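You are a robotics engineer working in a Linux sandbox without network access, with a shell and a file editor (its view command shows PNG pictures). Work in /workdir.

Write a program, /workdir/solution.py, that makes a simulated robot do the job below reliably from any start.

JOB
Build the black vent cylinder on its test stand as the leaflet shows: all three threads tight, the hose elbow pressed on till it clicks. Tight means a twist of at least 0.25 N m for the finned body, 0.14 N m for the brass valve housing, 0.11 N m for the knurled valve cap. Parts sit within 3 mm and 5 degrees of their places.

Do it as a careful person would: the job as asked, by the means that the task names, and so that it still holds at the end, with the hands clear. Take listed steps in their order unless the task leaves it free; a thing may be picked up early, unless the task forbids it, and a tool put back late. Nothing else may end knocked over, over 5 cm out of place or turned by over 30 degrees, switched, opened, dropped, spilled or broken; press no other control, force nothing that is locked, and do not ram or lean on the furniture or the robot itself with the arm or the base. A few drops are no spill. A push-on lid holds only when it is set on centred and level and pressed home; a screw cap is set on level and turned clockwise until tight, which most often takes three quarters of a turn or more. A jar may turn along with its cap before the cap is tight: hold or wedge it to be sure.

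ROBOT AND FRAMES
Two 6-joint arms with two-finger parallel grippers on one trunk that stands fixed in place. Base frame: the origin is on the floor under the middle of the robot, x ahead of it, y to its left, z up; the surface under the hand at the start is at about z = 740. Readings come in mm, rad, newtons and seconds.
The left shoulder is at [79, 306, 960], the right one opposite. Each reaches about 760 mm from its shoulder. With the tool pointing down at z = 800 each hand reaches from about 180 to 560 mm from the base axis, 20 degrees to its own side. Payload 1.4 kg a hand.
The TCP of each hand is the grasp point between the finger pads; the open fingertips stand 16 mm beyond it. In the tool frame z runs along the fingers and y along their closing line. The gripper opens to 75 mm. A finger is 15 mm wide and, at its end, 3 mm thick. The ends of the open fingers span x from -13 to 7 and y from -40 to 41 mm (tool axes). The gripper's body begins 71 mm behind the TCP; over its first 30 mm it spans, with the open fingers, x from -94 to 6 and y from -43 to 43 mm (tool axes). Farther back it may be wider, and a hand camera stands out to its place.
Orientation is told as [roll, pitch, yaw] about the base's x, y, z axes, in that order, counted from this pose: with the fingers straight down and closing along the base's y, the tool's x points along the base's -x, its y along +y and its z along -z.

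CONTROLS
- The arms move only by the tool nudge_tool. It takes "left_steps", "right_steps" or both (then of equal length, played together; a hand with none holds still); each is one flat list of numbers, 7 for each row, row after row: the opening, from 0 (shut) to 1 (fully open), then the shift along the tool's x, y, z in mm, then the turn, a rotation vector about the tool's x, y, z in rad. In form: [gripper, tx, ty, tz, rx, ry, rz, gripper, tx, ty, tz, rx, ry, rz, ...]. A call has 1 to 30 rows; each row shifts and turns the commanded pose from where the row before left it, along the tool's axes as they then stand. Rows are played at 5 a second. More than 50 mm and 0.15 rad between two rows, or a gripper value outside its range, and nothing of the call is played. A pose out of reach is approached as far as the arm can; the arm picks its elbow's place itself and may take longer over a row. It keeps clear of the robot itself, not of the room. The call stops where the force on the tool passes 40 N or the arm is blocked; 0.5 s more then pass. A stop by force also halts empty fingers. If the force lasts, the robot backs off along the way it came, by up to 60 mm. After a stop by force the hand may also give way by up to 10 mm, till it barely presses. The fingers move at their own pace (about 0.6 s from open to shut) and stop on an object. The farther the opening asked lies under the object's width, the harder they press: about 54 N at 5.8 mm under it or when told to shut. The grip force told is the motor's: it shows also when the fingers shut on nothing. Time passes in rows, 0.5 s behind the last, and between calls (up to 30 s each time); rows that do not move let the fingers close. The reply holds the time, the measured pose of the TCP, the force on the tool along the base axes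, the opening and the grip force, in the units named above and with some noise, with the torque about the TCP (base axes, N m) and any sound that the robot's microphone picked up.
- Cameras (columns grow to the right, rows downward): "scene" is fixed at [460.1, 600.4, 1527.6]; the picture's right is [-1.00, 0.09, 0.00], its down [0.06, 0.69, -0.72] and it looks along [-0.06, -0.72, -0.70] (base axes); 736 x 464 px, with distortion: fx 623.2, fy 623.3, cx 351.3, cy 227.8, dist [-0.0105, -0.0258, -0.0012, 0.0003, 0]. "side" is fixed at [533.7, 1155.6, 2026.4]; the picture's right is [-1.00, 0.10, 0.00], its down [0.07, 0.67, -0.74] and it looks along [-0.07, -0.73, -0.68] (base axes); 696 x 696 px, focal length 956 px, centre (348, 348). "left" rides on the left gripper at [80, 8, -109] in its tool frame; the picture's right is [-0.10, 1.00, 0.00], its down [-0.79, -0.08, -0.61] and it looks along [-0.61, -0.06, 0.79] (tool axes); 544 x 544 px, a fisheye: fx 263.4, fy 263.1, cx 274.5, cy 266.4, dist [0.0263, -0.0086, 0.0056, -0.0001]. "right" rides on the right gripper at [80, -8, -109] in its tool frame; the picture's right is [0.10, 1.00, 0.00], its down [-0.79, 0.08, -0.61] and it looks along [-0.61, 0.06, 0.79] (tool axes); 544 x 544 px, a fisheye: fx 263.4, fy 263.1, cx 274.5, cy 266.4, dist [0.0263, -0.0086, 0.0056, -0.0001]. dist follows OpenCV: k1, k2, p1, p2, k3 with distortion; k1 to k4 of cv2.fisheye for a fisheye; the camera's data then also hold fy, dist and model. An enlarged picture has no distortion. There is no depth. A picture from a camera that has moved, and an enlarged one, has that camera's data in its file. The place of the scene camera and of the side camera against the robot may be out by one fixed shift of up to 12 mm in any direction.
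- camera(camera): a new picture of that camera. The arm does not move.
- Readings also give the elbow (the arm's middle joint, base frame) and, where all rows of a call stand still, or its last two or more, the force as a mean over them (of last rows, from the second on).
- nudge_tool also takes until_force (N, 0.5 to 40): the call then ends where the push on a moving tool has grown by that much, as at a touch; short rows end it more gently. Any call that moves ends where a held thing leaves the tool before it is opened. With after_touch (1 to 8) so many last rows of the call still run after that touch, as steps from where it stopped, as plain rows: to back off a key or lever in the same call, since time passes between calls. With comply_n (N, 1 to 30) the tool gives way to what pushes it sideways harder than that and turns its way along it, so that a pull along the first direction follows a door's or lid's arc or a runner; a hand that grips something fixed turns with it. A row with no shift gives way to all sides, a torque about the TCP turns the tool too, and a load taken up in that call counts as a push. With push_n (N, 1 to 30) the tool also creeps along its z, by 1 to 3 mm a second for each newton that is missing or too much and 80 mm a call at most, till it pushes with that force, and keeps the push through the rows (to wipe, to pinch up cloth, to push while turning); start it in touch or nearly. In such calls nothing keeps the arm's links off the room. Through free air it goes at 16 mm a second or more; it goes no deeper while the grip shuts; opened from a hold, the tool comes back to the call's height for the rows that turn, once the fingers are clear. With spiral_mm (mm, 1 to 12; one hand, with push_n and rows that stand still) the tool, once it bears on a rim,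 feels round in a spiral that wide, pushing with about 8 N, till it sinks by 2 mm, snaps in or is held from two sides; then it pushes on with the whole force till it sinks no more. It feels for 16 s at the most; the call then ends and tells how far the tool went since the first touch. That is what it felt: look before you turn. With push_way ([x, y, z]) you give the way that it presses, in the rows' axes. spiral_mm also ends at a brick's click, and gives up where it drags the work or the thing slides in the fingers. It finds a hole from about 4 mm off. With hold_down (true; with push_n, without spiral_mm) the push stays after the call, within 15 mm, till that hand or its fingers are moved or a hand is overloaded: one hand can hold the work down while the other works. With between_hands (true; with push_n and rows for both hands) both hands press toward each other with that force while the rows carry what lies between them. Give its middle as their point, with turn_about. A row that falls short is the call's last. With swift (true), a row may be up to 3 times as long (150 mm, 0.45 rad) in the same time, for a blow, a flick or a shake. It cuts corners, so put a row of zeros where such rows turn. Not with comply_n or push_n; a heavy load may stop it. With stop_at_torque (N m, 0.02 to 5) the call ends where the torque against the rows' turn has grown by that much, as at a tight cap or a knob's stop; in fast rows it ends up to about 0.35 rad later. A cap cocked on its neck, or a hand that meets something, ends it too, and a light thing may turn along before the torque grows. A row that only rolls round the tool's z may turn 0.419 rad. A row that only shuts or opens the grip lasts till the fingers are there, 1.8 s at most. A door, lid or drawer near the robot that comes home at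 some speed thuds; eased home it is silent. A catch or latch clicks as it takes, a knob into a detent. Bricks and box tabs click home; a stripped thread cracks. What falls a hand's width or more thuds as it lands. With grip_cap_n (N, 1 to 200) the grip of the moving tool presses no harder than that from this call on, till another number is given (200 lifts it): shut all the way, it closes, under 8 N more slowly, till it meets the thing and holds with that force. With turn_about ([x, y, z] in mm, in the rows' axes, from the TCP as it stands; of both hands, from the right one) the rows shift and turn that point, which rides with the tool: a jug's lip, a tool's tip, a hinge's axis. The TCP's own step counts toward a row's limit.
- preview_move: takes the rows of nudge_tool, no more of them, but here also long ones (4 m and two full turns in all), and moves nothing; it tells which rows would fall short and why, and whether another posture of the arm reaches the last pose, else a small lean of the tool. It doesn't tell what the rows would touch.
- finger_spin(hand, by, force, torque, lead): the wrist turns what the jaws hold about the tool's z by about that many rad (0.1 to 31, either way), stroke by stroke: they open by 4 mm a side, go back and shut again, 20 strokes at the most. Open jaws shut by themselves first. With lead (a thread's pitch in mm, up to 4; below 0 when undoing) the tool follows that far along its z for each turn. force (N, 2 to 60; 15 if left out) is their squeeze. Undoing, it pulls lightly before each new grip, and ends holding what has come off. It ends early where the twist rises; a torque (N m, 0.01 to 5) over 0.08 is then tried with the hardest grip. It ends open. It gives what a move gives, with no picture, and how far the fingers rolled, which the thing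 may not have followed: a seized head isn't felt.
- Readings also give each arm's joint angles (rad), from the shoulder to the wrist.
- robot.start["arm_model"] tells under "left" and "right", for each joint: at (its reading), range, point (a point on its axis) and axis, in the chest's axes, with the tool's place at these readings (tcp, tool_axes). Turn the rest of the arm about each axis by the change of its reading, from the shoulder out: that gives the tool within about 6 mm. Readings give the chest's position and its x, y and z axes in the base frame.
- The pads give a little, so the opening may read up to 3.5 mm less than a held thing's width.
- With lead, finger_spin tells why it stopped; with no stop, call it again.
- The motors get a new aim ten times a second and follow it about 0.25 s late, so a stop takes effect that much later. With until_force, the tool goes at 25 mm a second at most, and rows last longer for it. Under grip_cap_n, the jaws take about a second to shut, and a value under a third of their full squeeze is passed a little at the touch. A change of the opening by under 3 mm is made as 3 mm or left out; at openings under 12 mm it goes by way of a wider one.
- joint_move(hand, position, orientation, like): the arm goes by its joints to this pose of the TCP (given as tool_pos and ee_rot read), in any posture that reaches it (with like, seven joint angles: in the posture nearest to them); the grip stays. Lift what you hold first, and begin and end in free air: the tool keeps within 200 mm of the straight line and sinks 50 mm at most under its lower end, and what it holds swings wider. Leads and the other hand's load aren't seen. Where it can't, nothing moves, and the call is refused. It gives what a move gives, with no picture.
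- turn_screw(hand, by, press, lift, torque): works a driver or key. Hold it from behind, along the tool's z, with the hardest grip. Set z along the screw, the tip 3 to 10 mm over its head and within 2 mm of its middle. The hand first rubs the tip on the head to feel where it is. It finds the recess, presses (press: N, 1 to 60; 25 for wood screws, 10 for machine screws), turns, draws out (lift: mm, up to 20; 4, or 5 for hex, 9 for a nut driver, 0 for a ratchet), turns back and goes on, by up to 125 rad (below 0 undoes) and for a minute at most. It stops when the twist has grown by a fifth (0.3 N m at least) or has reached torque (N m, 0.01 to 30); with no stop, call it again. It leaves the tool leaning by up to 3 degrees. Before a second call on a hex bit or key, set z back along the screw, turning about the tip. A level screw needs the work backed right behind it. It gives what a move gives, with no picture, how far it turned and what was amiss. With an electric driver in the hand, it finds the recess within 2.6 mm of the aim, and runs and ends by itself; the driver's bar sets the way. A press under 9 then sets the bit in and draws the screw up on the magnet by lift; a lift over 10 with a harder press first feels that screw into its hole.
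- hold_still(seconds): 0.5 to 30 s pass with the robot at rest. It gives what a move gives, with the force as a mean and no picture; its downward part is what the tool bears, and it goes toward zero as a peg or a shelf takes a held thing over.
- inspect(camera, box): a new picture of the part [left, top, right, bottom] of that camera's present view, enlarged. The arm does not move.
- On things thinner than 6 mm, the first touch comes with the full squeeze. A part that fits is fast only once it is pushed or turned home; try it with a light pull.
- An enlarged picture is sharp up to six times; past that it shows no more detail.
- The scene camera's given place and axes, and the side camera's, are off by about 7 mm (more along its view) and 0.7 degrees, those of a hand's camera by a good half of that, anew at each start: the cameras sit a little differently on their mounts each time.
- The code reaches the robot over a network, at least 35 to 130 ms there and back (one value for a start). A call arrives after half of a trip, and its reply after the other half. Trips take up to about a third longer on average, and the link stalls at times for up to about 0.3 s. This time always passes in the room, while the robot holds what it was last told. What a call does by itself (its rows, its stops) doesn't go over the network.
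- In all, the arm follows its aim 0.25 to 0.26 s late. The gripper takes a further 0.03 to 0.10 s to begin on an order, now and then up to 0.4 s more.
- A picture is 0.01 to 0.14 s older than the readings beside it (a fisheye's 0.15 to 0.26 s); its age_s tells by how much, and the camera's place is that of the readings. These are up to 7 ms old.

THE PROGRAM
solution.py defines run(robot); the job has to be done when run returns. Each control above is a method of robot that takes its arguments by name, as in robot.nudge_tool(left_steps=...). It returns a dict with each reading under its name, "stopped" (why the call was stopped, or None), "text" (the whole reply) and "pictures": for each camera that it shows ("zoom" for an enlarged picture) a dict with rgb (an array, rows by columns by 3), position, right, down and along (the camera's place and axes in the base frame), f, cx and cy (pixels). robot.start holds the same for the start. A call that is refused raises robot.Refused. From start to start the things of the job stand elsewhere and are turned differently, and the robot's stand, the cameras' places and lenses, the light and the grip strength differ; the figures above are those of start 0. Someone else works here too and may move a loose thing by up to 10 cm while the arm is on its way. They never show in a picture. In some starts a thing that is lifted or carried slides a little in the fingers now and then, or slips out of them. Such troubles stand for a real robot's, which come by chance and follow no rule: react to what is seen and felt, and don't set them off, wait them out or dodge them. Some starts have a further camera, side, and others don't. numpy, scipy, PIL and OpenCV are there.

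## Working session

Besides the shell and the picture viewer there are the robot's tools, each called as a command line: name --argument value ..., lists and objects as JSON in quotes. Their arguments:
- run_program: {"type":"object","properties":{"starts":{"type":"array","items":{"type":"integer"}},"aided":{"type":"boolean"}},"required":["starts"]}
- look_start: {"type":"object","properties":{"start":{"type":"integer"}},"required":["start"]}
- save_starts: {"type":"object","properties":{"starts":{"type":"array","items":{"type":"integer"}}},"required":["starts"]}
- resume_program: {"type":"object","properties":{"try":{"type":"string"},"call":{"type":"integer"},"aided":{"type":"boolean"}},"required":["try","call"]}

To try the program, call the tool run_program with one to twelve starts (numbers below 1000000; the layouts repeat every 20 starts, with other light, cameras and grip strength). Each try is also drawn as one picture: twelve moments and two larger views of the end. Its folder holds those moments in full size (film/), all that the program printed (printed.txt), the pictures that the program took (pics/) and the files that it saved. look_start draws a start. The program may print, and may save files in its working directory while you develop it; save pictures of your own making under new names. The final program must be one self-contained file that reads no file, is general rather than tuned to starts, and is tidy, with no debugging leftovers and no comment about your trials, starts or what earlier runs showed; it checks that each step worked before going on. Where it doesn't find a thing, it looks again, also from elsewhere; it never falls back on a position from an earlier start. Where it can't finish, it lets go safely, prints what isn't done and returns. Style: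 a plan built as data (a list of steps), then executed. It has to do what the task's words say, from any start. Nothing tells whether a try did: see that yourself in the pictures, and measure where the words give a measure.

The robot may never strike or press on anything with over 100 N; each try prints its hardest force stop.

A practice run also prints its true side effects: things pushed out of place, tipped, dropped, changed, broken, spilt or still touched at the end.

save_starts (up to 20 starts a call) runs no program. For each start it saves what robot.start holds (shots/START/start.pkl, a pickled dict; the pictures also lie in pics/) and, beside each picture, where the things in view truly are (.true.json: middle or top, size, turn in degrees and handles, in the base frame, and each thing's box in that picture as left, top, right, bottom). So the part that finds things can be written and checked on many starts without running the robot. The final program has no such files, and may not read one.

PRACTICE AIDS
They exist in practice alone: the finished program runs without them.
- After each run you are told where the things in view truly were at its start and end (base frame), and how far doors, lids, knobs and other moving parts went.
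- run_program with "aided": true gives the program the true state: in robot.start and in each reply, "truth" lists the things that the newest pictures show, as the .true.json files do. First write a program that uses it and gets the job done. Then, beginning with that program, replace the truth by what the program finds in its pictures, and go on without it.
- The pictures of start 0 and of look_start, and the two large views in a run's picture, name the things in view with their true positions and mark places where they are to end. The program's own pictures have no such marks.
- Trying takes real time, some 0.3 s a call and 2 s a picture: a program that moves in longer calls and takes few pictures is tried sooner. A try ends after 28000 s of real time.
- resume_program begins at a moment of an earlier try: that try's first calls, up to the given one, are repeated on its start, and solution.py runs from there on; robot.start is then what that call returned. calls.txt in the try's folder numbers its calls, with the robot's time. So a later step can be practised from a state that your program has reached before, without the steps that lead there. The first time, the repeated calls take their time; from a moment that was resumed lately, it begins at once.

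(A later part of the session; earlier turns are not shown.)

```bash
cd /workdir; ls; wc -l src/*.py dev/*.py; cat solution.py; cat dev/build.sh; cat dev/debug.py
```

```text
dev
pics
runs
shots
solution.py
src
start0
tmp
   115 src/p1_geometry.py
   203 src/p2_parts.py
   250 src/p3_vision.py
   100 src/p4_estimator.py
   263 src/p5_arm.py
   170 src/p6_cell.py
   102 src/p7_skills.py
   244 src/p8_handling.py
   323 src/p9_build.py
    35 dev/batch.py
    14 dev/batch2.py
   129 dev/debug.py
    41 dev/dims.py
    11 dev/ed.py
    60 dev/kin.py
    12 dev/leaf.py
  1771 dev/main.py
    13 dev/mont.py
    22 dev/offcal.py
    51 dev/plan.py
    56 dev/quick.py
    20 dev/rect.py
    14 dev/rect2.py
    52 dev/shapes.py
     8 dev/snap.py
    23 dev/t1.py
    11 dev/t10.py
    26 dev/t11.py
    25 dev/t12.py
    17 dev/t13.py
     9 dev/t14.py
     6 dev/t15.py
    13 dev/t16.py
    27 dev/t2.py
    29 dev/t3.py
    45 dev/t4.py
    15 dev/t5.py
     9 dev/t6.py
    20 dev/t7.py
    26 dev/t8.py
    31 dev/t9.py
    24 dev/top.py
   151 dev/vis.py
  4586 total
import sys;sys.path.insert(0,'/workdir/dev')
from debug import *
def run(robot):
    play(robot)
cd /workdir; cat src/p*.py > dev/main.py
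import os,sys,time,pickle,traceback
os.environ['OMP_NUM_THREADS']=os.environ['OPENBLAS_NUM_THREADS']='1'
import main
from main import *
cv2.setNumThreads(1)
np.set_printoptions(precision=1,suppress=True,linewidth=200)
LOG=open('log.txt','w',buffering=1);S=dict(n=0,t=0,truth={},last=None)
def log(*a): print('%4d %5.0f'%(S['n'],S['t']),*a,file=LOG)
def wrapm(cls,name):
    def deco(f):
        old=getattr(cls,name);setattr(cls,name,lambda *a,**k:f(old,*a,**k))
    return deco
@wrapm(Cell,'call')
def _(old,self,control,**k):
    r=old(self,control,**k);S['n']+=1;S['t']=r.get('clock',S['t']);S['cell']=self
    if 'left_tool_pos' in r: S['r']=r
    S['now']={t['name'].split()[-1]:t for t in r.get('truth',[]) if 'yaw' in t};S['truth'].update(S['now'])
    h=[l for l in r['text'].splitlines() if l.startswith('heard')]
    if r.get('stopped') or h: log('   !',r.get('stopped'),h)
    return r
def true_place(t):
    return np.array([*t['centre'][:2],np.mean(t['foot_top_z'])])-8*heading(np.radians(t['yaw']))*t['name'].endswith('elbow')
@wrapm(main,'fit')
def _(old,view,kind,M,spread,spins,screens):
    s=old(view,kind,M,spread,spins,screens);S['last']=(view,kind.shape,spun(M,s.spin),spread,0,0,screens,s);return s
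@wrapm(Cell,'sight')
def _(old,self,thing,camera):
    S['last']=None;M0c=camera.T;self.rest();M0,H=self.bearing_on(thing,camera);C=H@self.kalman.P@H.T;ok=old(self,thing,camera)
    if S['last']:
        view,shape,M,spread,twist,scale,screens,s=S['last'];t=S['now'].get(thing.name)
        e=apply(thing.pose(),UP*thing.kind.height/2)-true_place(t) if t else ''
        if s.information is None: s.information=np.zeros((6,6))
        d=s.twist@np.linalg.solve(np.eye(6)+s.information@C,s.information@s.twist)
        log('    see %-7s %-5s %s q=%.2f sh=%.2f d2=%.0f w2=%.0f'%(thing.name,camera.name,'ok' if ok else 'NO',s.quality,s.share,d,s.twist@np.linalg.solve(spread,s.twist)),s.twist*[1,1,1,57,57,57],'err',e)
        S.setdefault('rec',[]).append(dict(n=S['n'],thing=thing.name,cam=camera.name,q={a.name:a.joints.q for a in self.arms},M=moved(M,s.twist),I=s.information,quality=s.quality,truth=t,ok=ok,T=thing.pose(),mount=S.setdefault('m'+camera.name,M0c)))
        px=view.trace(shape,moved(M,s.twist),screens)[1];p0=view.trace(shape,M,screens,-1e9)[1]
        if len(px):
            A=np.vstack([px,p0]);c=(A.max(0)+A.min(0))/2;k=300/(np.ptp(A,axis=0).max()*1.2+20)
            im=cv2.warpAffine(np.uint8(np.clip(view.rgb[...,::-1]*(2 if view.rgb.dtype!=np.uint8 else 1),0,255)),np.c_[np.eye(2)*k,150-c*k],(300,300))
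            for p in p0[::3]: cv2.circle(im,tuple(np.int32(((p-c)*k+150)*8)),4,(0,255,0),-1,cv2.LINE_AA,3)
            for p in px: cv2.circle(im,tuple(np.int32(((p-c)*k+150)*8)),4,(255,0,255),-1,cv2.LINE_AA,3)
            cv2.imwrite('s%04d_%s_%s_%s.jpg'%(S['n'],thing.name,camera.name,'ok' if ok else 'NO'),im)
    return ok
@wrapm(Cell,'find')
def _(old,self,thing,*a,**k):
    t0=time.process_time();old(self,thing,*a,**k);ok=thing.known;t=S['truth'].get(thing.name)
    log('FIND',thing.name,ok,thing.place(),thing.pose()[:3,2],'err',apply(thing.pose(),UP*thing.kind.height/2)-true_place(t) if t and ok else '?','cpu %.1f'%(time.process_time()-t0));return ok
@wrapm(Arm,'settle')
def _(old,self,T,*a,**k):
    n=S['n'];r=old(self,T,*a,**k);log('    settle',self.name,S['n']-n,twist_to(self.hand.pose(),T)*[1,1,1,57,57,57]);return r
def traced(name,cls=main,show=lambda *a,**k:'',after=lambda r,*a,**k:None):
    old=getattr(cls,name)
    def f(*a,**k):
        s=show(*a,**k)
        if s is not None: log('>>',name,s)
        try: r=old(*a,**k)
        except Trouble as e:
            log('TROUBLE in',name,e);raise
        s=after(r,*a,**k)
        if s is not None: log('  <',name,*s)
        return r
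    setattr(cls,name,f)
    for i,st in enumerate(main.PLAN):
        if st[1] is old: main.PLAN[i]=(st[0],f,st[2])
def tilt(T): return np.degrees(T[:2,2])
def inhand(arm):
    t=arm.held;return t.T[:3,3],'lean %.1f roll %.1f'%(np.degrees(np.arctan2(-t.T[0,2],-t.T[2,2])),np.degrees(t.T[1,2])),'w',arm.width
for n in ('survey','site_stand','recover'): traced(n)
for n in ('mount','screw'): traced(n,show=lambda c,part,**k:part+' cpu %.0f'%time.process_time())
traced('pick',show=lambda a,t,g:(a.name,t.name,'lean %.2f r %.0f'%(np.arccos(-g[2,2]),a.reach(t.place()))),after=lambda r,a,t,g:(*inhand(a),'meant',inv(g)[:3,3]))
traced('set_down');traced('slide_stand',show=lambda c,w:(w[0],w[-1]),after=lambda r,c,w:(c.stand.place(),))
mst=lambda r,m,*a:(a,m.offset(),'tilt',tilt(inv(m.guide.pose())@m.part.pose()),'F',np.array(S['r'][m.arm.name+'_ft_force']))
for n in ('press','wiggle','turn'): traced(n,Mating,lambda *a:None,mst)
traced('watch',Mating,lambda *a:None,lambda r,m:(*mst(r,m)[1:4],'guide',tilt(m.guide.pose()),'in hand',*inhand(m.arm)))
traced('turn',Wrench,lambda *a:None,lambda r,w,*x:('%.2f z %.2f tw %.2f Mz %.2f %.2f'%(r,w.part.T[2,3],w.twist(),w.arm.moment[2],w.arm.other.moment[2]),'w',w.arm.width,twist_to(w.arm.goal,w.arm.hand.pose())*[1,1,1,57,57,57]))
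traced('regrip',Wrench,lambda *a:None,lambda r,w:(tilt(w.part.pose()),[(n[:2],S['truth'][n]['yaw'],S['truth'][n]['foot_top_z'][0]) for n in (w.part.name,w.part.parent.name)]))
traced('seated',show=lambda *a:None,after=lambda r,c,p,*x:(p.name,p.T[:3,3],tilt(p.T)))
traced('plan_strokes',show=lambda *a:None,after=lambda r,*a:(r[0].name,np.array(r[1:])))
@wrapm(Arm,'nudge')
def _(old,self,rows,**k):
    r=old(self,rows,**k)
    if 'stop_at_torque' in k: S['mz']=self.moment[2];S['w']=self.width
    if 'grip_cap_n' in k and rows[0]==0: log('    grip',self.name,self.width)
    return r

import copyreg
@wrapm(Cell,'__init__')
def _(old,self,robot):
    if not S.get('load'): old(self,robot)
    else:
        self.__dict__.clear();u=pickle.Unpickler(open(S['load'],'rb'));u.persistent_load=lambda k:self;self.__dict__.update(u.load());self.robot=robot
        for t in self.things.values(): t.kind=KINDS[t.name]
def snapshot(cell,i):
    d={k:v for k,v in cell.__dict__.items() if k!='robot'};d['shots']={}
    p=pickle.Pickler(open('step%02d_%d.pkl'%(i,S['n']),'wb'));p.persistent_id=lambda o:1 if o is cell else None;p.dump(d)
def play(robot,load=None,last=99,attempts=None):
    first=0
    if load:
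        import glob
        f=S['load']=glob.glob('/workdir/runs/'+load+'*')[0];first,S['n']=map(int,f.split('step')[-1][:-4].split('_'))
    def snap(i,f):
        def g(cell,**k):
            if i not in S.setdefault('snaps',[]): S['snaps'].append(i);snapshot(cell,i)
            return f(cell,**k)
        return g
    main.PLAN[:]=[(t,snap(i,f),a) for i,(t,f,a) in enumerate(main.PLAN)][first:last+1]
    if attempts: main.ATTEMPTS=attempts
    main.run(robot);print('cpu %.0f'%time.process_time())
import re
@wrapm(Cell,'call')
def _(old,self,control,**k):
    r=old(self,control,**k)
    for l in r['text'].splitlines():
        key=re.sub(r'[-0-9., \[\]]+','',l)
        if ' row ' in l and 'stopped' not in l: log('   !',l[:200])
        elif key not in S.setdefault('lines',set()):
            S['lines'].add(key)
            if S['n']>12 and ':' not in l[:22]: log('   TEXT',l[:300])
    return r
@wrapm(Arm,'follow')
def _(old,self,path,*a,**k):
    r=old(self,path,*a,**k);d=twist_to(self.command,self.reading(S['r']))*[1,1,1,57,57,57]
    if np.abs(d[:3]).max()>9 or np.abs(d[3:]).max()>1.5: log('   OFF',self.name,d,'q',self.joints.q,'sag',np.int32(self.sag*1000))
    return r

traced('read_label',show=lambda *a:None,after=lambda r,c:('%.0f'%np.degrees(bearing(c.stand.pose()[:3,0])),S['truth'].get('stand',{}).get('yaw')))
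traced('suppose',Cell,lambda *a:None,lambda r,c,t,T,cam:(t.name,cam.name,T[:3,3],T[:3,2],'%.2f'%r))
traced('set_aside',show=lambda c,t,*a:t.name)
main.DBG=lambda *a:log('   DBG',*a)
```

```bash
cd /workdir; cat src/p1_geometry.py src/p2_parts.py src/p3_vision.py
```

```text
"""Builds the black vent cylinder on its test stand; PLAN, at the end, lists the steps.

Edge models of the parts are fitted to the pictures. One Kalman filter turns those sightings into the places of
the parts, the cameras and the hands. Lengths are in mm, angles in rad, forces in N and torques in N m.
"""
import copy
import itertools
from dataclasses import dataclass

import cv2
import numpy as np
from scipy.linalg import block_diag
from scipy.sparse import csr_matrix
from scipy.sparse.csgraph import dijkstra
from scipy.spatial import ConvexHull, KDTree
from scipy.spatial.distance import cdist
from scipy.spatial.transform import Rotation


class Trouble(Exception):
    """A step did not work out."""


# ---------------------------------------------------------------------------------------------------- geometry

TABLE = 740.
TURN = 2 * np.pi
UP = np.array([0., 0., 1.])
FLAT = np.array([1., 1., 0.])
ALL_ROUND = np.arange(24) * TURN / 24


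def rot(vector):
    return Rotation.from_rotvec(vector).as_matrix()


def rotvec(matrix):
    return Rotation.from_matrix(matrix).as_rotvec()


def unit(v):
    return v / np.linalg.norm(v, axis=-1, keepdims=True)


def heading(angle):
    return np.array([np.cos(angle), np.sin(angle), 0.])


def bearing(v):
    return np.arctan2(v[1], v[0])


def wrap(angle, period=TURN):
    return (angle + period / 2) % period - period / 2


def pose(p=(0, 0, 0), R=np.eye(3)):
    T = np.eye(4)
    T[:3, :3], T[:3, 3] = R, p
    return T


def spun(T, angle):
    """T turned about its own z."""
    return T @ pose(R=rot(UP * angle))


def inv(T):
    return pose(-T[:3, :3].T @ T[:3, 3], T[:3, :3].T)


def apply(T, points):
    return np.asarray(points, float) @ T[:3, :3].T + T[:3, 3]


def moved(T, twist):
    """T shifted by twist[:3] and turned about its own origin by twist[3:]."""
    return pose(T[:3, 3] + twist[:3], rot(twist[3:]) @ T[:3, :3])


def twist_to(A, B):
    return np.r_[B[:3, 3] - A[:3, 3], rotvec(B[:3, :3] @ A[:3, :3].T)]


def swung(T, centre, angle):
    """T turned about the upright line through centre."""
    return pose(centre, rot(UP * angle)) @ pose(-centre) @ T


def raised(T, height):
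    return pose(UP * height) @ T


def upright(T):
    return T[2, 2] > .9


def between(A, B, share):
    return moved(A, share * twist_to(A, B))


class Block:
    """An upright box with rounded corners that stands at a place in the frame T, as an obstacle."""

    def __init__(self, T, height, radius=0., half=(0., 0.), at=(0, 0, 0)):
        self.T, self.height, self.radius, self.half = T @ pose(at), height, radius, half

    def distance(self, points):
        p = (points - self.T[:3, 3]) @ self.T[:3, :3]
        x, y = np.abs(p[..., 0]) - self.half[0], np.abs(p[..., 1]) - self.half[1]
        side = np.hypot(np.maximum(x, 0), np.maximum(y, 0)) - self.radius
        over = np.abs(p[..., 2] - self.height / 2) - self.height / 2
        return np.hypot(np.maximum(side, 0), np.maximum(over, 0)) + np.minimum(np.maximum(side, over), 0)


# ------------------------------------------------------------------------------------------------- part models

class Shape:
    """Points along a thing's edges, and the convex solids that hide them."""

    def __init__(self, step, outline_only=False):
        self.step, self.outline_only = step, outline_only
        self.points, self.tangents = np.zeros((0, 3)), np.zeros((0, 3))
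        self.cones, self.solids = [], []

    def edge(self, points, tangents):
        self.points, self.tangents = np.vstack([self.points, points]), np.vstack([self.tangents, tangents])
        return self

    def line(self, a, b):
        span = np.subtract(b, a, dtype=float)
        n = max(round(np.linalg.norm(span) / self.step), 1)
        return self.edge(a + (np.arange(n)[:, None] + .5) / n * span, np.tile(unit(span), (n, 1)))

    def ring(self, radius, z, T=np.eye(4)):
        a = np.linspace(0, TURN, max(round(TURN * radius / self.step), 8), endpoint=False)
        outward = np.c_[np.cos(a), np.sin(a), 0 * a]
        return self.edge(apply(T, radius * outward + z * UP), np.cross(UP, outward) @ T[:3, :3].T)

    def solid(self, corners):
        self.solids.append(np.unique(ConvexHull(corners).equations.round(4), axis=0))
        return self

    def core(self, profile, T=np.eye(4)):
        return self.solid(apply(T, [r * heading(k * TURN / 20) + z * UP for r, z in profile for k in range(20)]))

    def flanks(self, profile, T=np.eye(4)):
        for (r0, z0), (r1, z1) in zip(profile, profile[1:]):
            n = round(1.5 * np.hypot(z1 - z0, r1 - r0) / self.step)
            if n:
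                u = (np.arange(n) + .5) / n
                self.cones.append((T, r0 + u * (r1 - r0), z0 + u * (z1 - z0), *unit(np.array([z1 - z0, r0 - r1]))))
        return self

    def lathe(self, profile, rings=None, T=np.eye(4)):
        """A convex body of revolution from (radius, z) pairs; rings tells which pairs show as edges."""
        for i in range(len(profile)) if rings is None else rings:
            self.ring(*profile[i], T)
        return self.flanks(profile, T).core(profile, T)

    def prism(self, corners, z0, z1, top_only=False):
        for a, b in zip(corners, np.roll(corners, -1, 0)):
            self.line([*a, z1], [*b, z1])
            if not top_only:
                self.line([*a, z0], [*b, z0]).line([*a, z0], [*a, z1])
        return self.solid([(*a, z) for a in corners for z in (z0, z1)])

    def hides(self, eye, points, grow=-.1):
        hidden = np.zeros(len(points), bool)
        for planes in self.solids:
            rate = (eye - points) @ planes[:, :3].T + 1e-9
            t = (grow - planes[:, 3] - points @ planes[:, :3].T) / rate
            hidden |= np.where(rate < 0, t, 0).max(1) < np.where(rate > 0, t, 1).min(1)
        return hidden

    def contour(self, eye):
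        """The points and tangents of all edges and silhouettes that show from eye."""
        points, tangents = [self.points], [self.tangents]
        for T, r, z, nr, nz in self.cones:
            e = apply(inv(T), eye)
            c = (nr * r[0] + nz * (z[0] - e[2])) / (nr * np.hypot(e[0], e[1]) + 1e-9)
            for side in (1, -1) if abs(c) < .98 else ():
                outward = heading(bearing(e) + side * np.arccos(c))
                points.append(apply(T, r[:, None] * outward + z[:, None] * UP))
                tangents.append(np.tile(T[:3, :3] @ (nr * UP - nz * outward), (len(r), 1)))
        points, tangents = np.vstack(points), np.vstack(tangents)
        shown = ~self.hides(eye, points)
        if self.outline_only:
            shown &= ~self.hides(2 * points - eye, points)
        return points[shown], tangents[shown]


def rectangle(x0, x1, y0, y1):
    return np.array([(x0, y0), (x1, y0), (x1, y1), (x0, y1)])


def body_shape():
    shape = Shape(2).lathe([(26.75, 0), (26.75, 13)], [0]).lathe([(17, 110), (17, 123)], [1]).ring(7.27, 123)
    for k in range(12):
        shape.prism(rectangle(18, 28.8, -1.8, 1.8) @ rot(UP * k * TURN / 12)[:2, :2], 13, 108, top_only=True)
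    return shape.flanks([(28.5, 13), (28.5, 108)]).core([(22, 13), (22, 105)])


def hand_shape(opening):
    shape = Shape(1)
    for side in (1, -1):
        tip, middle, root = ([(x, side * (opening / 2 + y), z) for x in (back, 7) for y in (0, thickness)]
                             for back, thickness, z in ((-8, 2, 16), (-25, 8, -12), (-80, 32, -66)))
        shape.solid(tip + middle).solid(middle + root)
    shape.solid(list(itertools.product((-94, 6), (-48, 48), (-66, -96))))
    return shape.solid(list(itertools.product((-76, -12), (-32, 32), (-96, -240))))


SHEET = pose((0, -96, 0), rot([-.48, 0, 0]))
BARB = pose((0, 0, 16.66), rot([0, TURN / 4, 0]))


def leaflet_shape():
    """The edges of the sheet and of the dark picture on it."""
    shape = Shape(8)
    for box in ((-210, 210, 0, 297), (85, 167, 11, 78)):
        corners = apply(SHEET, [(x, 0, z) for x, z in rectangle(*box)])
        for a, b in zip(corners, np.roll(corners, -1, 0)):
            shape.line(a, b)
    return shape


class Hold:
    """How the fingers take a thing: how low their tips reach, its width there, their force and from which yaws."""

    def __init__(self, low, width, squeeze, yaws=ALL_ROUND):
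        self.low, self.width, self.squeeze, self.yaws = low, width, squeeze, yaws
        self.opening = min(width + 20, WIDEST)

    def fits(self, width):
        return -min(4, .6 * self.width) < width - self.width < 2.5


@dataclass
class Kind:
    """What is known of a thing beforehand. Its origin is the middle of its foot and z is its axis."""
    shape: Shape
    height: float
    radius: float
    colour: str
    clear: float             # the share of its model's edges that a good picture shows
    hold: Hold = None
    bulk: list = None       # the blocks that it fills, if it is no plain cylinder
    period: float = 0        # the turn after which it looks the same again; 0 if round
    views: int = 1           # how many turns within the period have to be tried
    grain: float = 0         # the gap between its wires, if it shows only as a patch of texture
    weight: float = 0
    lift: float = 0          # its height above the table as it is laid out
    falls: list = ()         # the ways in which it may lie when it has fallen: (tilt, turn about its axis)

    @property
    def extent(self):
        return np.hypot(*self.shape.points.T[:2]).max()

    @property
    def headroom(self):
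        return self.height - self.hold.low

    def blocks(self, T):
        return [Block(T, *size) for size in self.bulk or [(self.height, self.radius)]]

    def postures(self, fallen):
        """Its poses as it stands on a spot of the table and, if it may have fallen, as it lies there."""
        postures = [spun(pose(UP * self.lift), spin) for spin in self.spins()]
        for tilt, spin in self.falls if fallen else ():
            R = rot([0, tilt, 0]) @ rot(UP * spin)
            T = pose(-R[:, 2] * FLAT * self.height / 2 - UP * (self.shape.points @ R[2]).min(), R)
            postures += [swung(T, np.zeros(3), yaw) for yaw in (ALL_ROUND if tilt else [0])]
        return postures

    def spins(self, limit=TURN):
        """Turns about its axis, up to a limit either way, close enough for one of them to match."""
        span = min(self.period, 2 * limit)
        count = int(np.ceil(self.views * span / self.period)) if span else 1
        return (np.arange(count) - (count - 1) / 2) * span / count


FULL = 200
WIDEST = 75.
ON_ITS_SIDE = [(TURN / 4, 0)]
PINS = [(55, 29), (30, -28)]
KINDS = {
    "washer": Kind(Shape(1.5).lathe([(26.5, 0), (26.5, 4)]).ring(12.55, 4),
                   4, 26.5, "red", .78, Hold(-6, 53, 15), lift=22, falls=[(0, 0)]),
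    "board": Kind(Shape(4).prism(rectangle(-80, 80, -55, 55), 0, 16),
                  26, 0, "green", .8, period=TURN / 2, views=18,
                  bulk=[(16, 0, (80, 55)), *((26, 5, (0, 0), (k * x, k * y, 0)) for x, y in PINS for k in (1, -1))]),
    "stand": Kind(Shape(2.5).prism(rectangle(-59.7, 59.7, -49.7, 49.7), 1.9, 17)
                  .lathe([(19.45, 17), (19.45, 56), (17, 60)]).ring(16.2, 60),
                  60, 19.5, "plain", .67, Hold(28, 39, FULL), [(17, 0, (60, 50)), (60, 19.5)], period=TURN / 2, views=18),
    "body": Kind(body_shape(), 123, 29, "black", .58, Hold(82, 57.5, FULL), period=TURN / 12, views=4, weight=4.4,
                 falls=ON_ITS_SIDE),
    "sleeve": Kind(Shape(2).lathe([(26.75, 0), (26.75, 58)]).lathe([(12, 58), (12, 71), (11, 72)], [0, 2]).ring(5, 72),
                   72, 27, "black", .83, Hold(32, 53.5, FULL), weight=1.5, falls=ON_ITS_SIDE),
    "cap": Kind(Shape(1).lathe([(12.97, 0), (12.97, 22.5), (11.5, 24)]).lathe([(4, 24), (4, 32.8), (2.8, 34)])
                .ring(2, 34), 34, 13, "brass", .73, Hold(7, 26, FULL), weight=.5, falls=ON_ITS_SIDE),
    "housing": Kind(Shape(1).lathe([(6, 0), (6, 9.6)], [0])
                    .prism([13.9 * heading((k + .5) * TURN / 6)[:2] for k in range(6)], 9.6, 23.6)
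                    .core([(8.7, 23.6), (8.7, 26.6)]).lathe([(9.7, 26.6), (9.7, 37), (9.1, 37.8)], [2]).ring(6.9, 37.8),
                    37.8, 13.9, "brass", .72, Hold(11, 25.7, FULL, ALL_ROUND[::4]), period=TURN / 6, views=5, weight=.7,
                    falls=[(TURN / 4, TURN / 12)]),
    "elbow": Kind(Shape(.8).lathe([(8, 0), (8, 21), (6, 23)]).lathe([(4.1, 8), (4.1, 20), (3.1, 24)], [2], BARB),
                  23, 8, "blue", .68, Hold(5, 16, FULL, ALL_ROUND[abs(np.sin(ALL_ROUND)) < .6]), [(23, 8), (9, 4, (8, 0), (12, 0, 12))], period=TURN, views=16,
                  falls=[(TURN / 4, 1.36), (TURN / 4, -1.36)]),
    "poppet": Kind(Shape(.7).lathe([(5.42, 0), (5.42, 5.2)]).lathe([(2.5, 5.2), (2.5, 25), (1.6, 26.1)], [0, 2]),
                   26, 5.5, "plain", .7, Hold(13, 5, 25), falls=[(1.72, 0)]),
    "spring": Kind(Shape(.7, outline_only=True).lathe([(4.9, .1), (4.9, 22.9)]),
                   23, 5, "plain", .65, Hold(11, 9.8, 20), grain=3.2, falls=ON_ITS_SIDE),
    "leaflet": Kind(leaflet_shape(), 265, 0, "plain", .72, period=TURN, views=60,
                    bulk=[(53 * (k + 1), 0, (210, 96 - 14 * k), (0, 14 * k, 0)) for k in range(5)]),
}


# ------------------------------------------------------------------------------------------------------ vision

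COLOURS = {
    "red": lambda red, green, blue: (red > 1.3 * green) & (red > 1.4 * blue),
    "brass": lambda red, green, blue: (red > 1.3 * blue) & (green > 1.2 * blue),
    "blue": lambda red, green, blue: blue > 1.3 * red,
    "green": lambda red, green, blue: green > 1.05 * red,
    "black": lambda red, green, blue: green < 130,
    "plain": lambda red, green, blue: blue < 1.7 * red,
}


def crop(image, corner, size):
    return cv2.warpAffine(image, np.c_[np.eye(2), -corner], tuple(map(int, size)), flags=cv2.INTER_NEAREST)


def shifts_within(reach):
    return np.dstack(np.meshgrid(*(np.arange(-r, r + 1.) for r in reach)))


class View:
    """A picture, its lens and the frame of the camera that took it."""

    def __init__(self, picture, camera):
        self.camera = camera
        self.rgb = np.asarray(picture["rgb"])
        self.size = np.array(self.rgb.shape[1::-1])
        self.focal = np.array([picture["f"], picture.get("fy", picture["f"])])
        self.centre = np.array([picture["cx"], picture["cy"]]) - .5
        self.fisheye = picture.get("model") == "fisheye"
        self.dist = picture.get("dist")
        self.cache = {}

    def project(self, points):
        """Pixels of points given in the camera's frame."""
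        k = self.dist
        if self.fisheye:
            r = np.hypot(points[..., 0], points[..., 1]) + 1e-9
            angle = np.arctan2(r, points[..., 2])
            xy = points[..., :2] * (angle * np.polyval([*k[3::-1], 1], angle ** 2) / r)[..., None]
        else:
            xy = points[..., :2] / np.maximum(points[..., 2:], 1e-3)
            if k is not None:
                r2 = np.minimum((xy ** 2).sum(-1, keepdims=True), 1.2)
                skew = np.array([k[3], k[2]])
                xy = xy * (np.polyval([k[4], k[1], k[0], 1], r2) + 2 * (xy @ skew)[..., None]) + r2 * skew
        return xy * self.focal + self.centre

    def slopes(self, points):
        """How the pixels of points change as the points shift: (..., 2, 3)."""
        here = self.project(points)
        return np.stack([(self.project(points + step) - here) / .01 for step in .01 * np.eye(3)], -1)

    def inside(self, pixels, margin=3):
        inside = np.all((pixels > margin) & (pixels < self.size - 1 - margin), -1)
        if self.fisheye:
            inside &= np.linalg.norm(pixels - self.centre, axis=-1) < 1.1 * self.focal[0] - margin
        return inside

    def shrunk(self, factor):
        """The same view with pixels about factor times as large."""
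        level = round(2 * np.log2(max(factor, 1)))
        if level and ("shrunk", level) not in self.cache:
            small = self.cache["shrunk", level] = copy.copy(self)
            small.size, small.cache = np.ceil(self.size / 2 ** (level / 2)).astype(int), {}
            small.rgb = cv2.resize(self.rgb, tuple(map(int, small.size)), interpolation=cv2.INTER_AREA)
            scale = small.size / self.size
            small.focal, small.centre = self.focal * scale, (self.centre + .5) * scale - .5
        return self.cache.get(("shrunk", level), self)

    def suited(self, kind, distance, density):
        """The view in which to seek a kind of thing, with about density pixels to each step of its model."""
        view = self.shrunk(kind.shape.step * self.focal[0] / distance / density)
        if not kind.grain:
            return view
        size = int(kind.grain / 2 * view.focal[0] / distance) * 2 + 1
        if ("texture", size) not in view.cache:
            disc, grey = cv2.getStructuringElement(cv2.MORPH_ELLIPSE, (size, size)), view.smooth(.5).mean(2)
            closed, opened = (cv2.morphologyEx(grey, way, disc) for way in (cv2.MORPH_CLOSE, cv2.MORPH_OPEN))
            texture = view.cache["texture", size] = copy.copy(view)
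            texture.rgb, texture.cache = np.dstack(3 * [closed - opened]), {}
        return view.cache["texture", size]

    def smooth(self, sigma):
        if sigma not in self.cache:
            self.cache[sigma] = cv2.GaussianBlur(16 * np.sqrt(self.rgb.astype(np.float32) + 10), (0, 0), sigma)
        return self.cache[sigma]

    def sample(self, pixels, sigma):
        """Smoothed colours at a two-dimensional array of pixels."""
        return cv2.remap(self.smooth(sigma), pixels.astype(np.float32), None, cv2.INTER_LINEAR,
                         borderMode=cv2.BORDER_REPLICATE)

    def directions(self):
        """The direction of the edge at each pixel, as a doubled angle weighted by its clearness."""
        if "directions" not in self.cache:
            gx, gy = (cv2.Scharr(self.smooth(.8), -1, *order) / 32 for order in ((1, 0), (0, 1)))
            xx, yy, xy = (gx * gx).sum(2), (gy * gy).sum(2), (gx * gy).sum(2)
            norm = .6 * (xx + yy + cv2.GaussianBlur(xx + yy, (0, 0), 2)) + 8
            self.cache["directions"] = np.dstack([(xx - yy) / norm, 2 * xy / norm])
        return self.cache["directions"]

    def tinted(self, colour):
        """Where the picture has a colour."""
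        if colour not in self.cache:
            mask = COLOURS[colour](*np.moveaxis(self.smooth(.8) ** 2 / 256, 2, 0))
            self.cache[colour] = np.uint8(cv2.blur(np.float32(mask), (7, 7)) > .25)
        return self.cache[colour]

    def match(self, pixels, normals, reach):
        """How well a contour lies on the picture's edges at each shift of up to reach pixels."""
        if len(pixels) < 12:
            return np.zeros(2 * reach[::-1] + 1)
        spots = np.round(pixels).astype(int)
        corner = spots.min(0)
        spots -= corner
        size = spots.max(0) + 1
        template = np.zeros((size[1], size[0], 2), np.float32)
        nx, ny = normals.T
        np.add.at(template, (spots[:, 1], spots[:, 0]), np.c_[nx * nx - ny * ny, 2 * nx * ny])
        window = crop(self.directions(), corner - reach, size + 2 * reach)
        return cv2.matchTemplate(window, template, cv2.TM_CCORR) / len(spots)

    def seek_edges(self, pixels, normals, reach):
        """For each contour point: how far along its normal the likeliest edge lies, and how clear that is."""
        offsets = np.arange(-2 * reach - 2, 2 * reach + 3) / 2
        line = pixels[:, None] + offsets[:, None] * normals[:, None]
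        left, middle, right = (self.sample(line + side * normals[:, None, ::-1] * [1, -1], .7) for side in (-1, 0, 1))
        mean = (left + middle + right) / 3
        across = np.linalg.norm(mean[:, 2:] - mean[:, :-2], axis=2)
        along = np.linalg.norm(left - right, axis=2)[:, 2:-2]
        contrast = across[:, 1:-1]
        peak = (contrast >= across[:, 2:]) & (contrast > across[:, :-2])
        clearness = peak * contrast ** 2 / (contrast ** 2 + 6 + along ** 2)
        best = np.argmax(clearness * contrast ** .3 * np.exp(-1.5 * (offsets[2:-2] / reach) ** 2), 1)
        rows = np.arange(len(pixels))
        a, b, c = (across[rows, best + k] for k in range(3))
        fraction = np.clip(.5 * (a - c) / np.minimum(a - 2 * b + c, -1e-6), -.5, .5)
        return offsets[best + 2] + fraction / 2, clearness[rows, best]

    def trace(self, shape, M, screens=(), margin=3):
        """The contour of a shape at the pose M in the camera's frame: points, pixels, normals, share in sight."""
        points, tangents = shape.contour(inv(M)[:3, 3])
        points = apply(M, points)
        pixels = self.project(points)
        shown = self.inside(pixels, margin)
        for screen, from_camera, grow in screens:
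            shown &= ~screen.hides(from_camera[:3, 3], apply(from_camera, points), grow)
        along = unit(self.project(points + .05 * tangents @ M[:3, :3].T) - pixels + 1e-12)
        return points[shown], pixels[shown], along[shown, ::-1] * [-1, 1], shown.mean()


@dataclass
class Sighting:
    """A fitted model: its twist from the expected pose (camera axes), and what the edges tell about that twist."""
    quality: float = 0
    share: float = 0
    twist: np.ndarray = None
    information: np.ndarray = None
    evidence: np.ndarray = None
    spin: float = 0


def edge_slopes(view, points, normals, origin):
    """How far each contour point moves along its normal as the thing shifts and turns about origin."""
    gradient = np.einsum("ni,nij->nj", normals, view.slopes(points))
    return np.c_[gradient, np.cross(points - origin, gradient)]


def refine(view, shape, M, spread, twist, scale, screens):
    """Pulls a model onto the picture's edges, from coarse to fine."""
    prior = np.linalg.inv(spread)
    for factor, reach in ((scale, 4), (scale, 3), (scale ** .5, 3), (1, 3), (1, 2), (1, 2)):
        level, now = view.shrunk(factor), moved(M, twist)
        points, pixels, normals, share = level.trace(shape, now, screens)
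        if len(points) < 12:
            return Sighting()
        gaps, clearness = level.seek_edges(pixels, normals, reach)
        slopes = edge_slopes(level, points, normals, now[:3, 3])
        for _ in range(5):
            weights = clearness / (1 + (4 * gaps / reach) ** 2) ** 1.5
            weighted = slopes.T * weights
            step = np.linalg.solve(weighted @ slopes + prior, weighted @ gaps - prior @ twist)
            twist, gaps = twist + step, gaps - slopes @ step
    pixel_error = np.hypot(.3, .15 * view.focal[0] / M[2, 3])
    trust = 10 * share / len(points) / pixel_error ** 2
    information = trust * weighted @ slopes
    return Sighting(np.mean(clearness * np.exp(-gaps ** 2 / 2)), share, twist, information,
                    information @ twist + trust * weighted @ gaps)


def fit(view, kind, M, spread, spins, screens):
    """The best sighting of a thing that lies within a spread of the pose M in the camera's frame."""
    points, _, normals, _ = view.trace(kind.shape, M, screens, margin=-np.inf)
    shift = edge_slopes(view, np.tile(points.mean(0), (2, 1)), np.eye(2), M[:3, 3])
    scatter = shift @ spread @ shift.T + .1 * np.eye(2)
    gain = spread @ shift.T @ np.linalg.inv(scatter)
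    rest = np.linalg.cholesky(spread - gain @ shift @ spread)
    _, blurs, modes = np.linalg.svd(edge_slopes(view, points, normals, M[:3, 3]) @ rest, full_matrices=False)
    warps = .7 * modes[:2] @ rest.T
    coarse = view.shrunk(min(np.linalg.norm(blurs) / np.sqrt(len(points)) / 2, 3))
    scale = view.focal[0] / coarse.focal[0]
    reach = (np.minimum(2 * np.sqrt(scatter.diagonal()), 250) / scale).astype(int) + 2
    best = Sighting(twist=np.zeros(6))
    for warp in (0, 0, *warps, *-warps):
        offset = shift @ best.twist
        shifts = (offset + scale * shifts_within(reach)).reshape(-1, 2)
        penalty, matches = .02 * (shifts @ np.linalg.inv(scatter + 2 * np.eye(2)) * shifts).sum(1), []
        for spin in spins:
            _, pixels, normals, _ = coarse.trace(kind.shape, moved(spun(M, spin), gain @ offset + warp), screens)
            scores = coarse.match(pixels, normals, reach).ravel() - penalty
            matches.append((scores.max(), scores.argmax(), spin))
        _, index, spin = max(matches)
        seen = refine(view, kind.shape, spun(M, spin), spread, gain @ shifts[index] + warp, scale, screens)
        if seen.quality > best.quality and seen.share > .2 and seen.twist @ np.linalg.solve(spread, seen.twist) < 12:
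            best, best.spin = seen, spin
        if best.quality > kind.clear:
            break
    return best


def scan(view, kind, spot, postures, span, taken):
    """For each posture, the likeliest (score, pose) of a thing that rests so within span of a spot.

    taken holds the outlines, in the camera's frame, of what is known to be something else.
    """
    to_camera = inv(view.camera.pose())
    middle = apply(to_camera, spot + apply(postures[0], UP * kind.height / 2))
    level = view.suited(kind, middle[2], 1.1)
    slide = level.slopes(middle) @ to_camera[:3, :2]
    reach = (span * np.abs(slide).sum(1)).astype(int) + 1
    shifts = shifts_within(reach)
    within = np.uint8(np.all(np.abs(shifts @ np.linalg.inv(slide).T) <= 1.1 * span, 2))
    for outline in taken:
        cv2.fillConvexPoly(within, cv2.convexHull(np.int32(level.project(outline) - level.project(middle) + reach)), 0)
    for posture in postures:
        M = to_camera @ pose(spot) @ posture
        probe = level.project(apply(M, (.7 * kind.radius, 0, .4 * kind.height)))
        allowed = within * crop(level.tinted(kind.colour), probe - reach, 2 * reach + 1)
        if not allowed.any():
            continue
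        _, pixels, normals, share = level.trace(kind.shape, M, margin=-reach.max())
        scores = level.match(pixels, normals, reach) * allowed * share
        if scores.max() > .3:
            aim, offset = level.project(middle) + shifts.reshape(-1, 2)[scores.argmax()], np.zeros(3)
            for _ in range(3):
                offset[:2] += np.linalg.solve(slide, aim - level.project(middle + to_camera[:3, :3] @ offset))
            yield scores.max(), pose(spot + offset) @ posture
```

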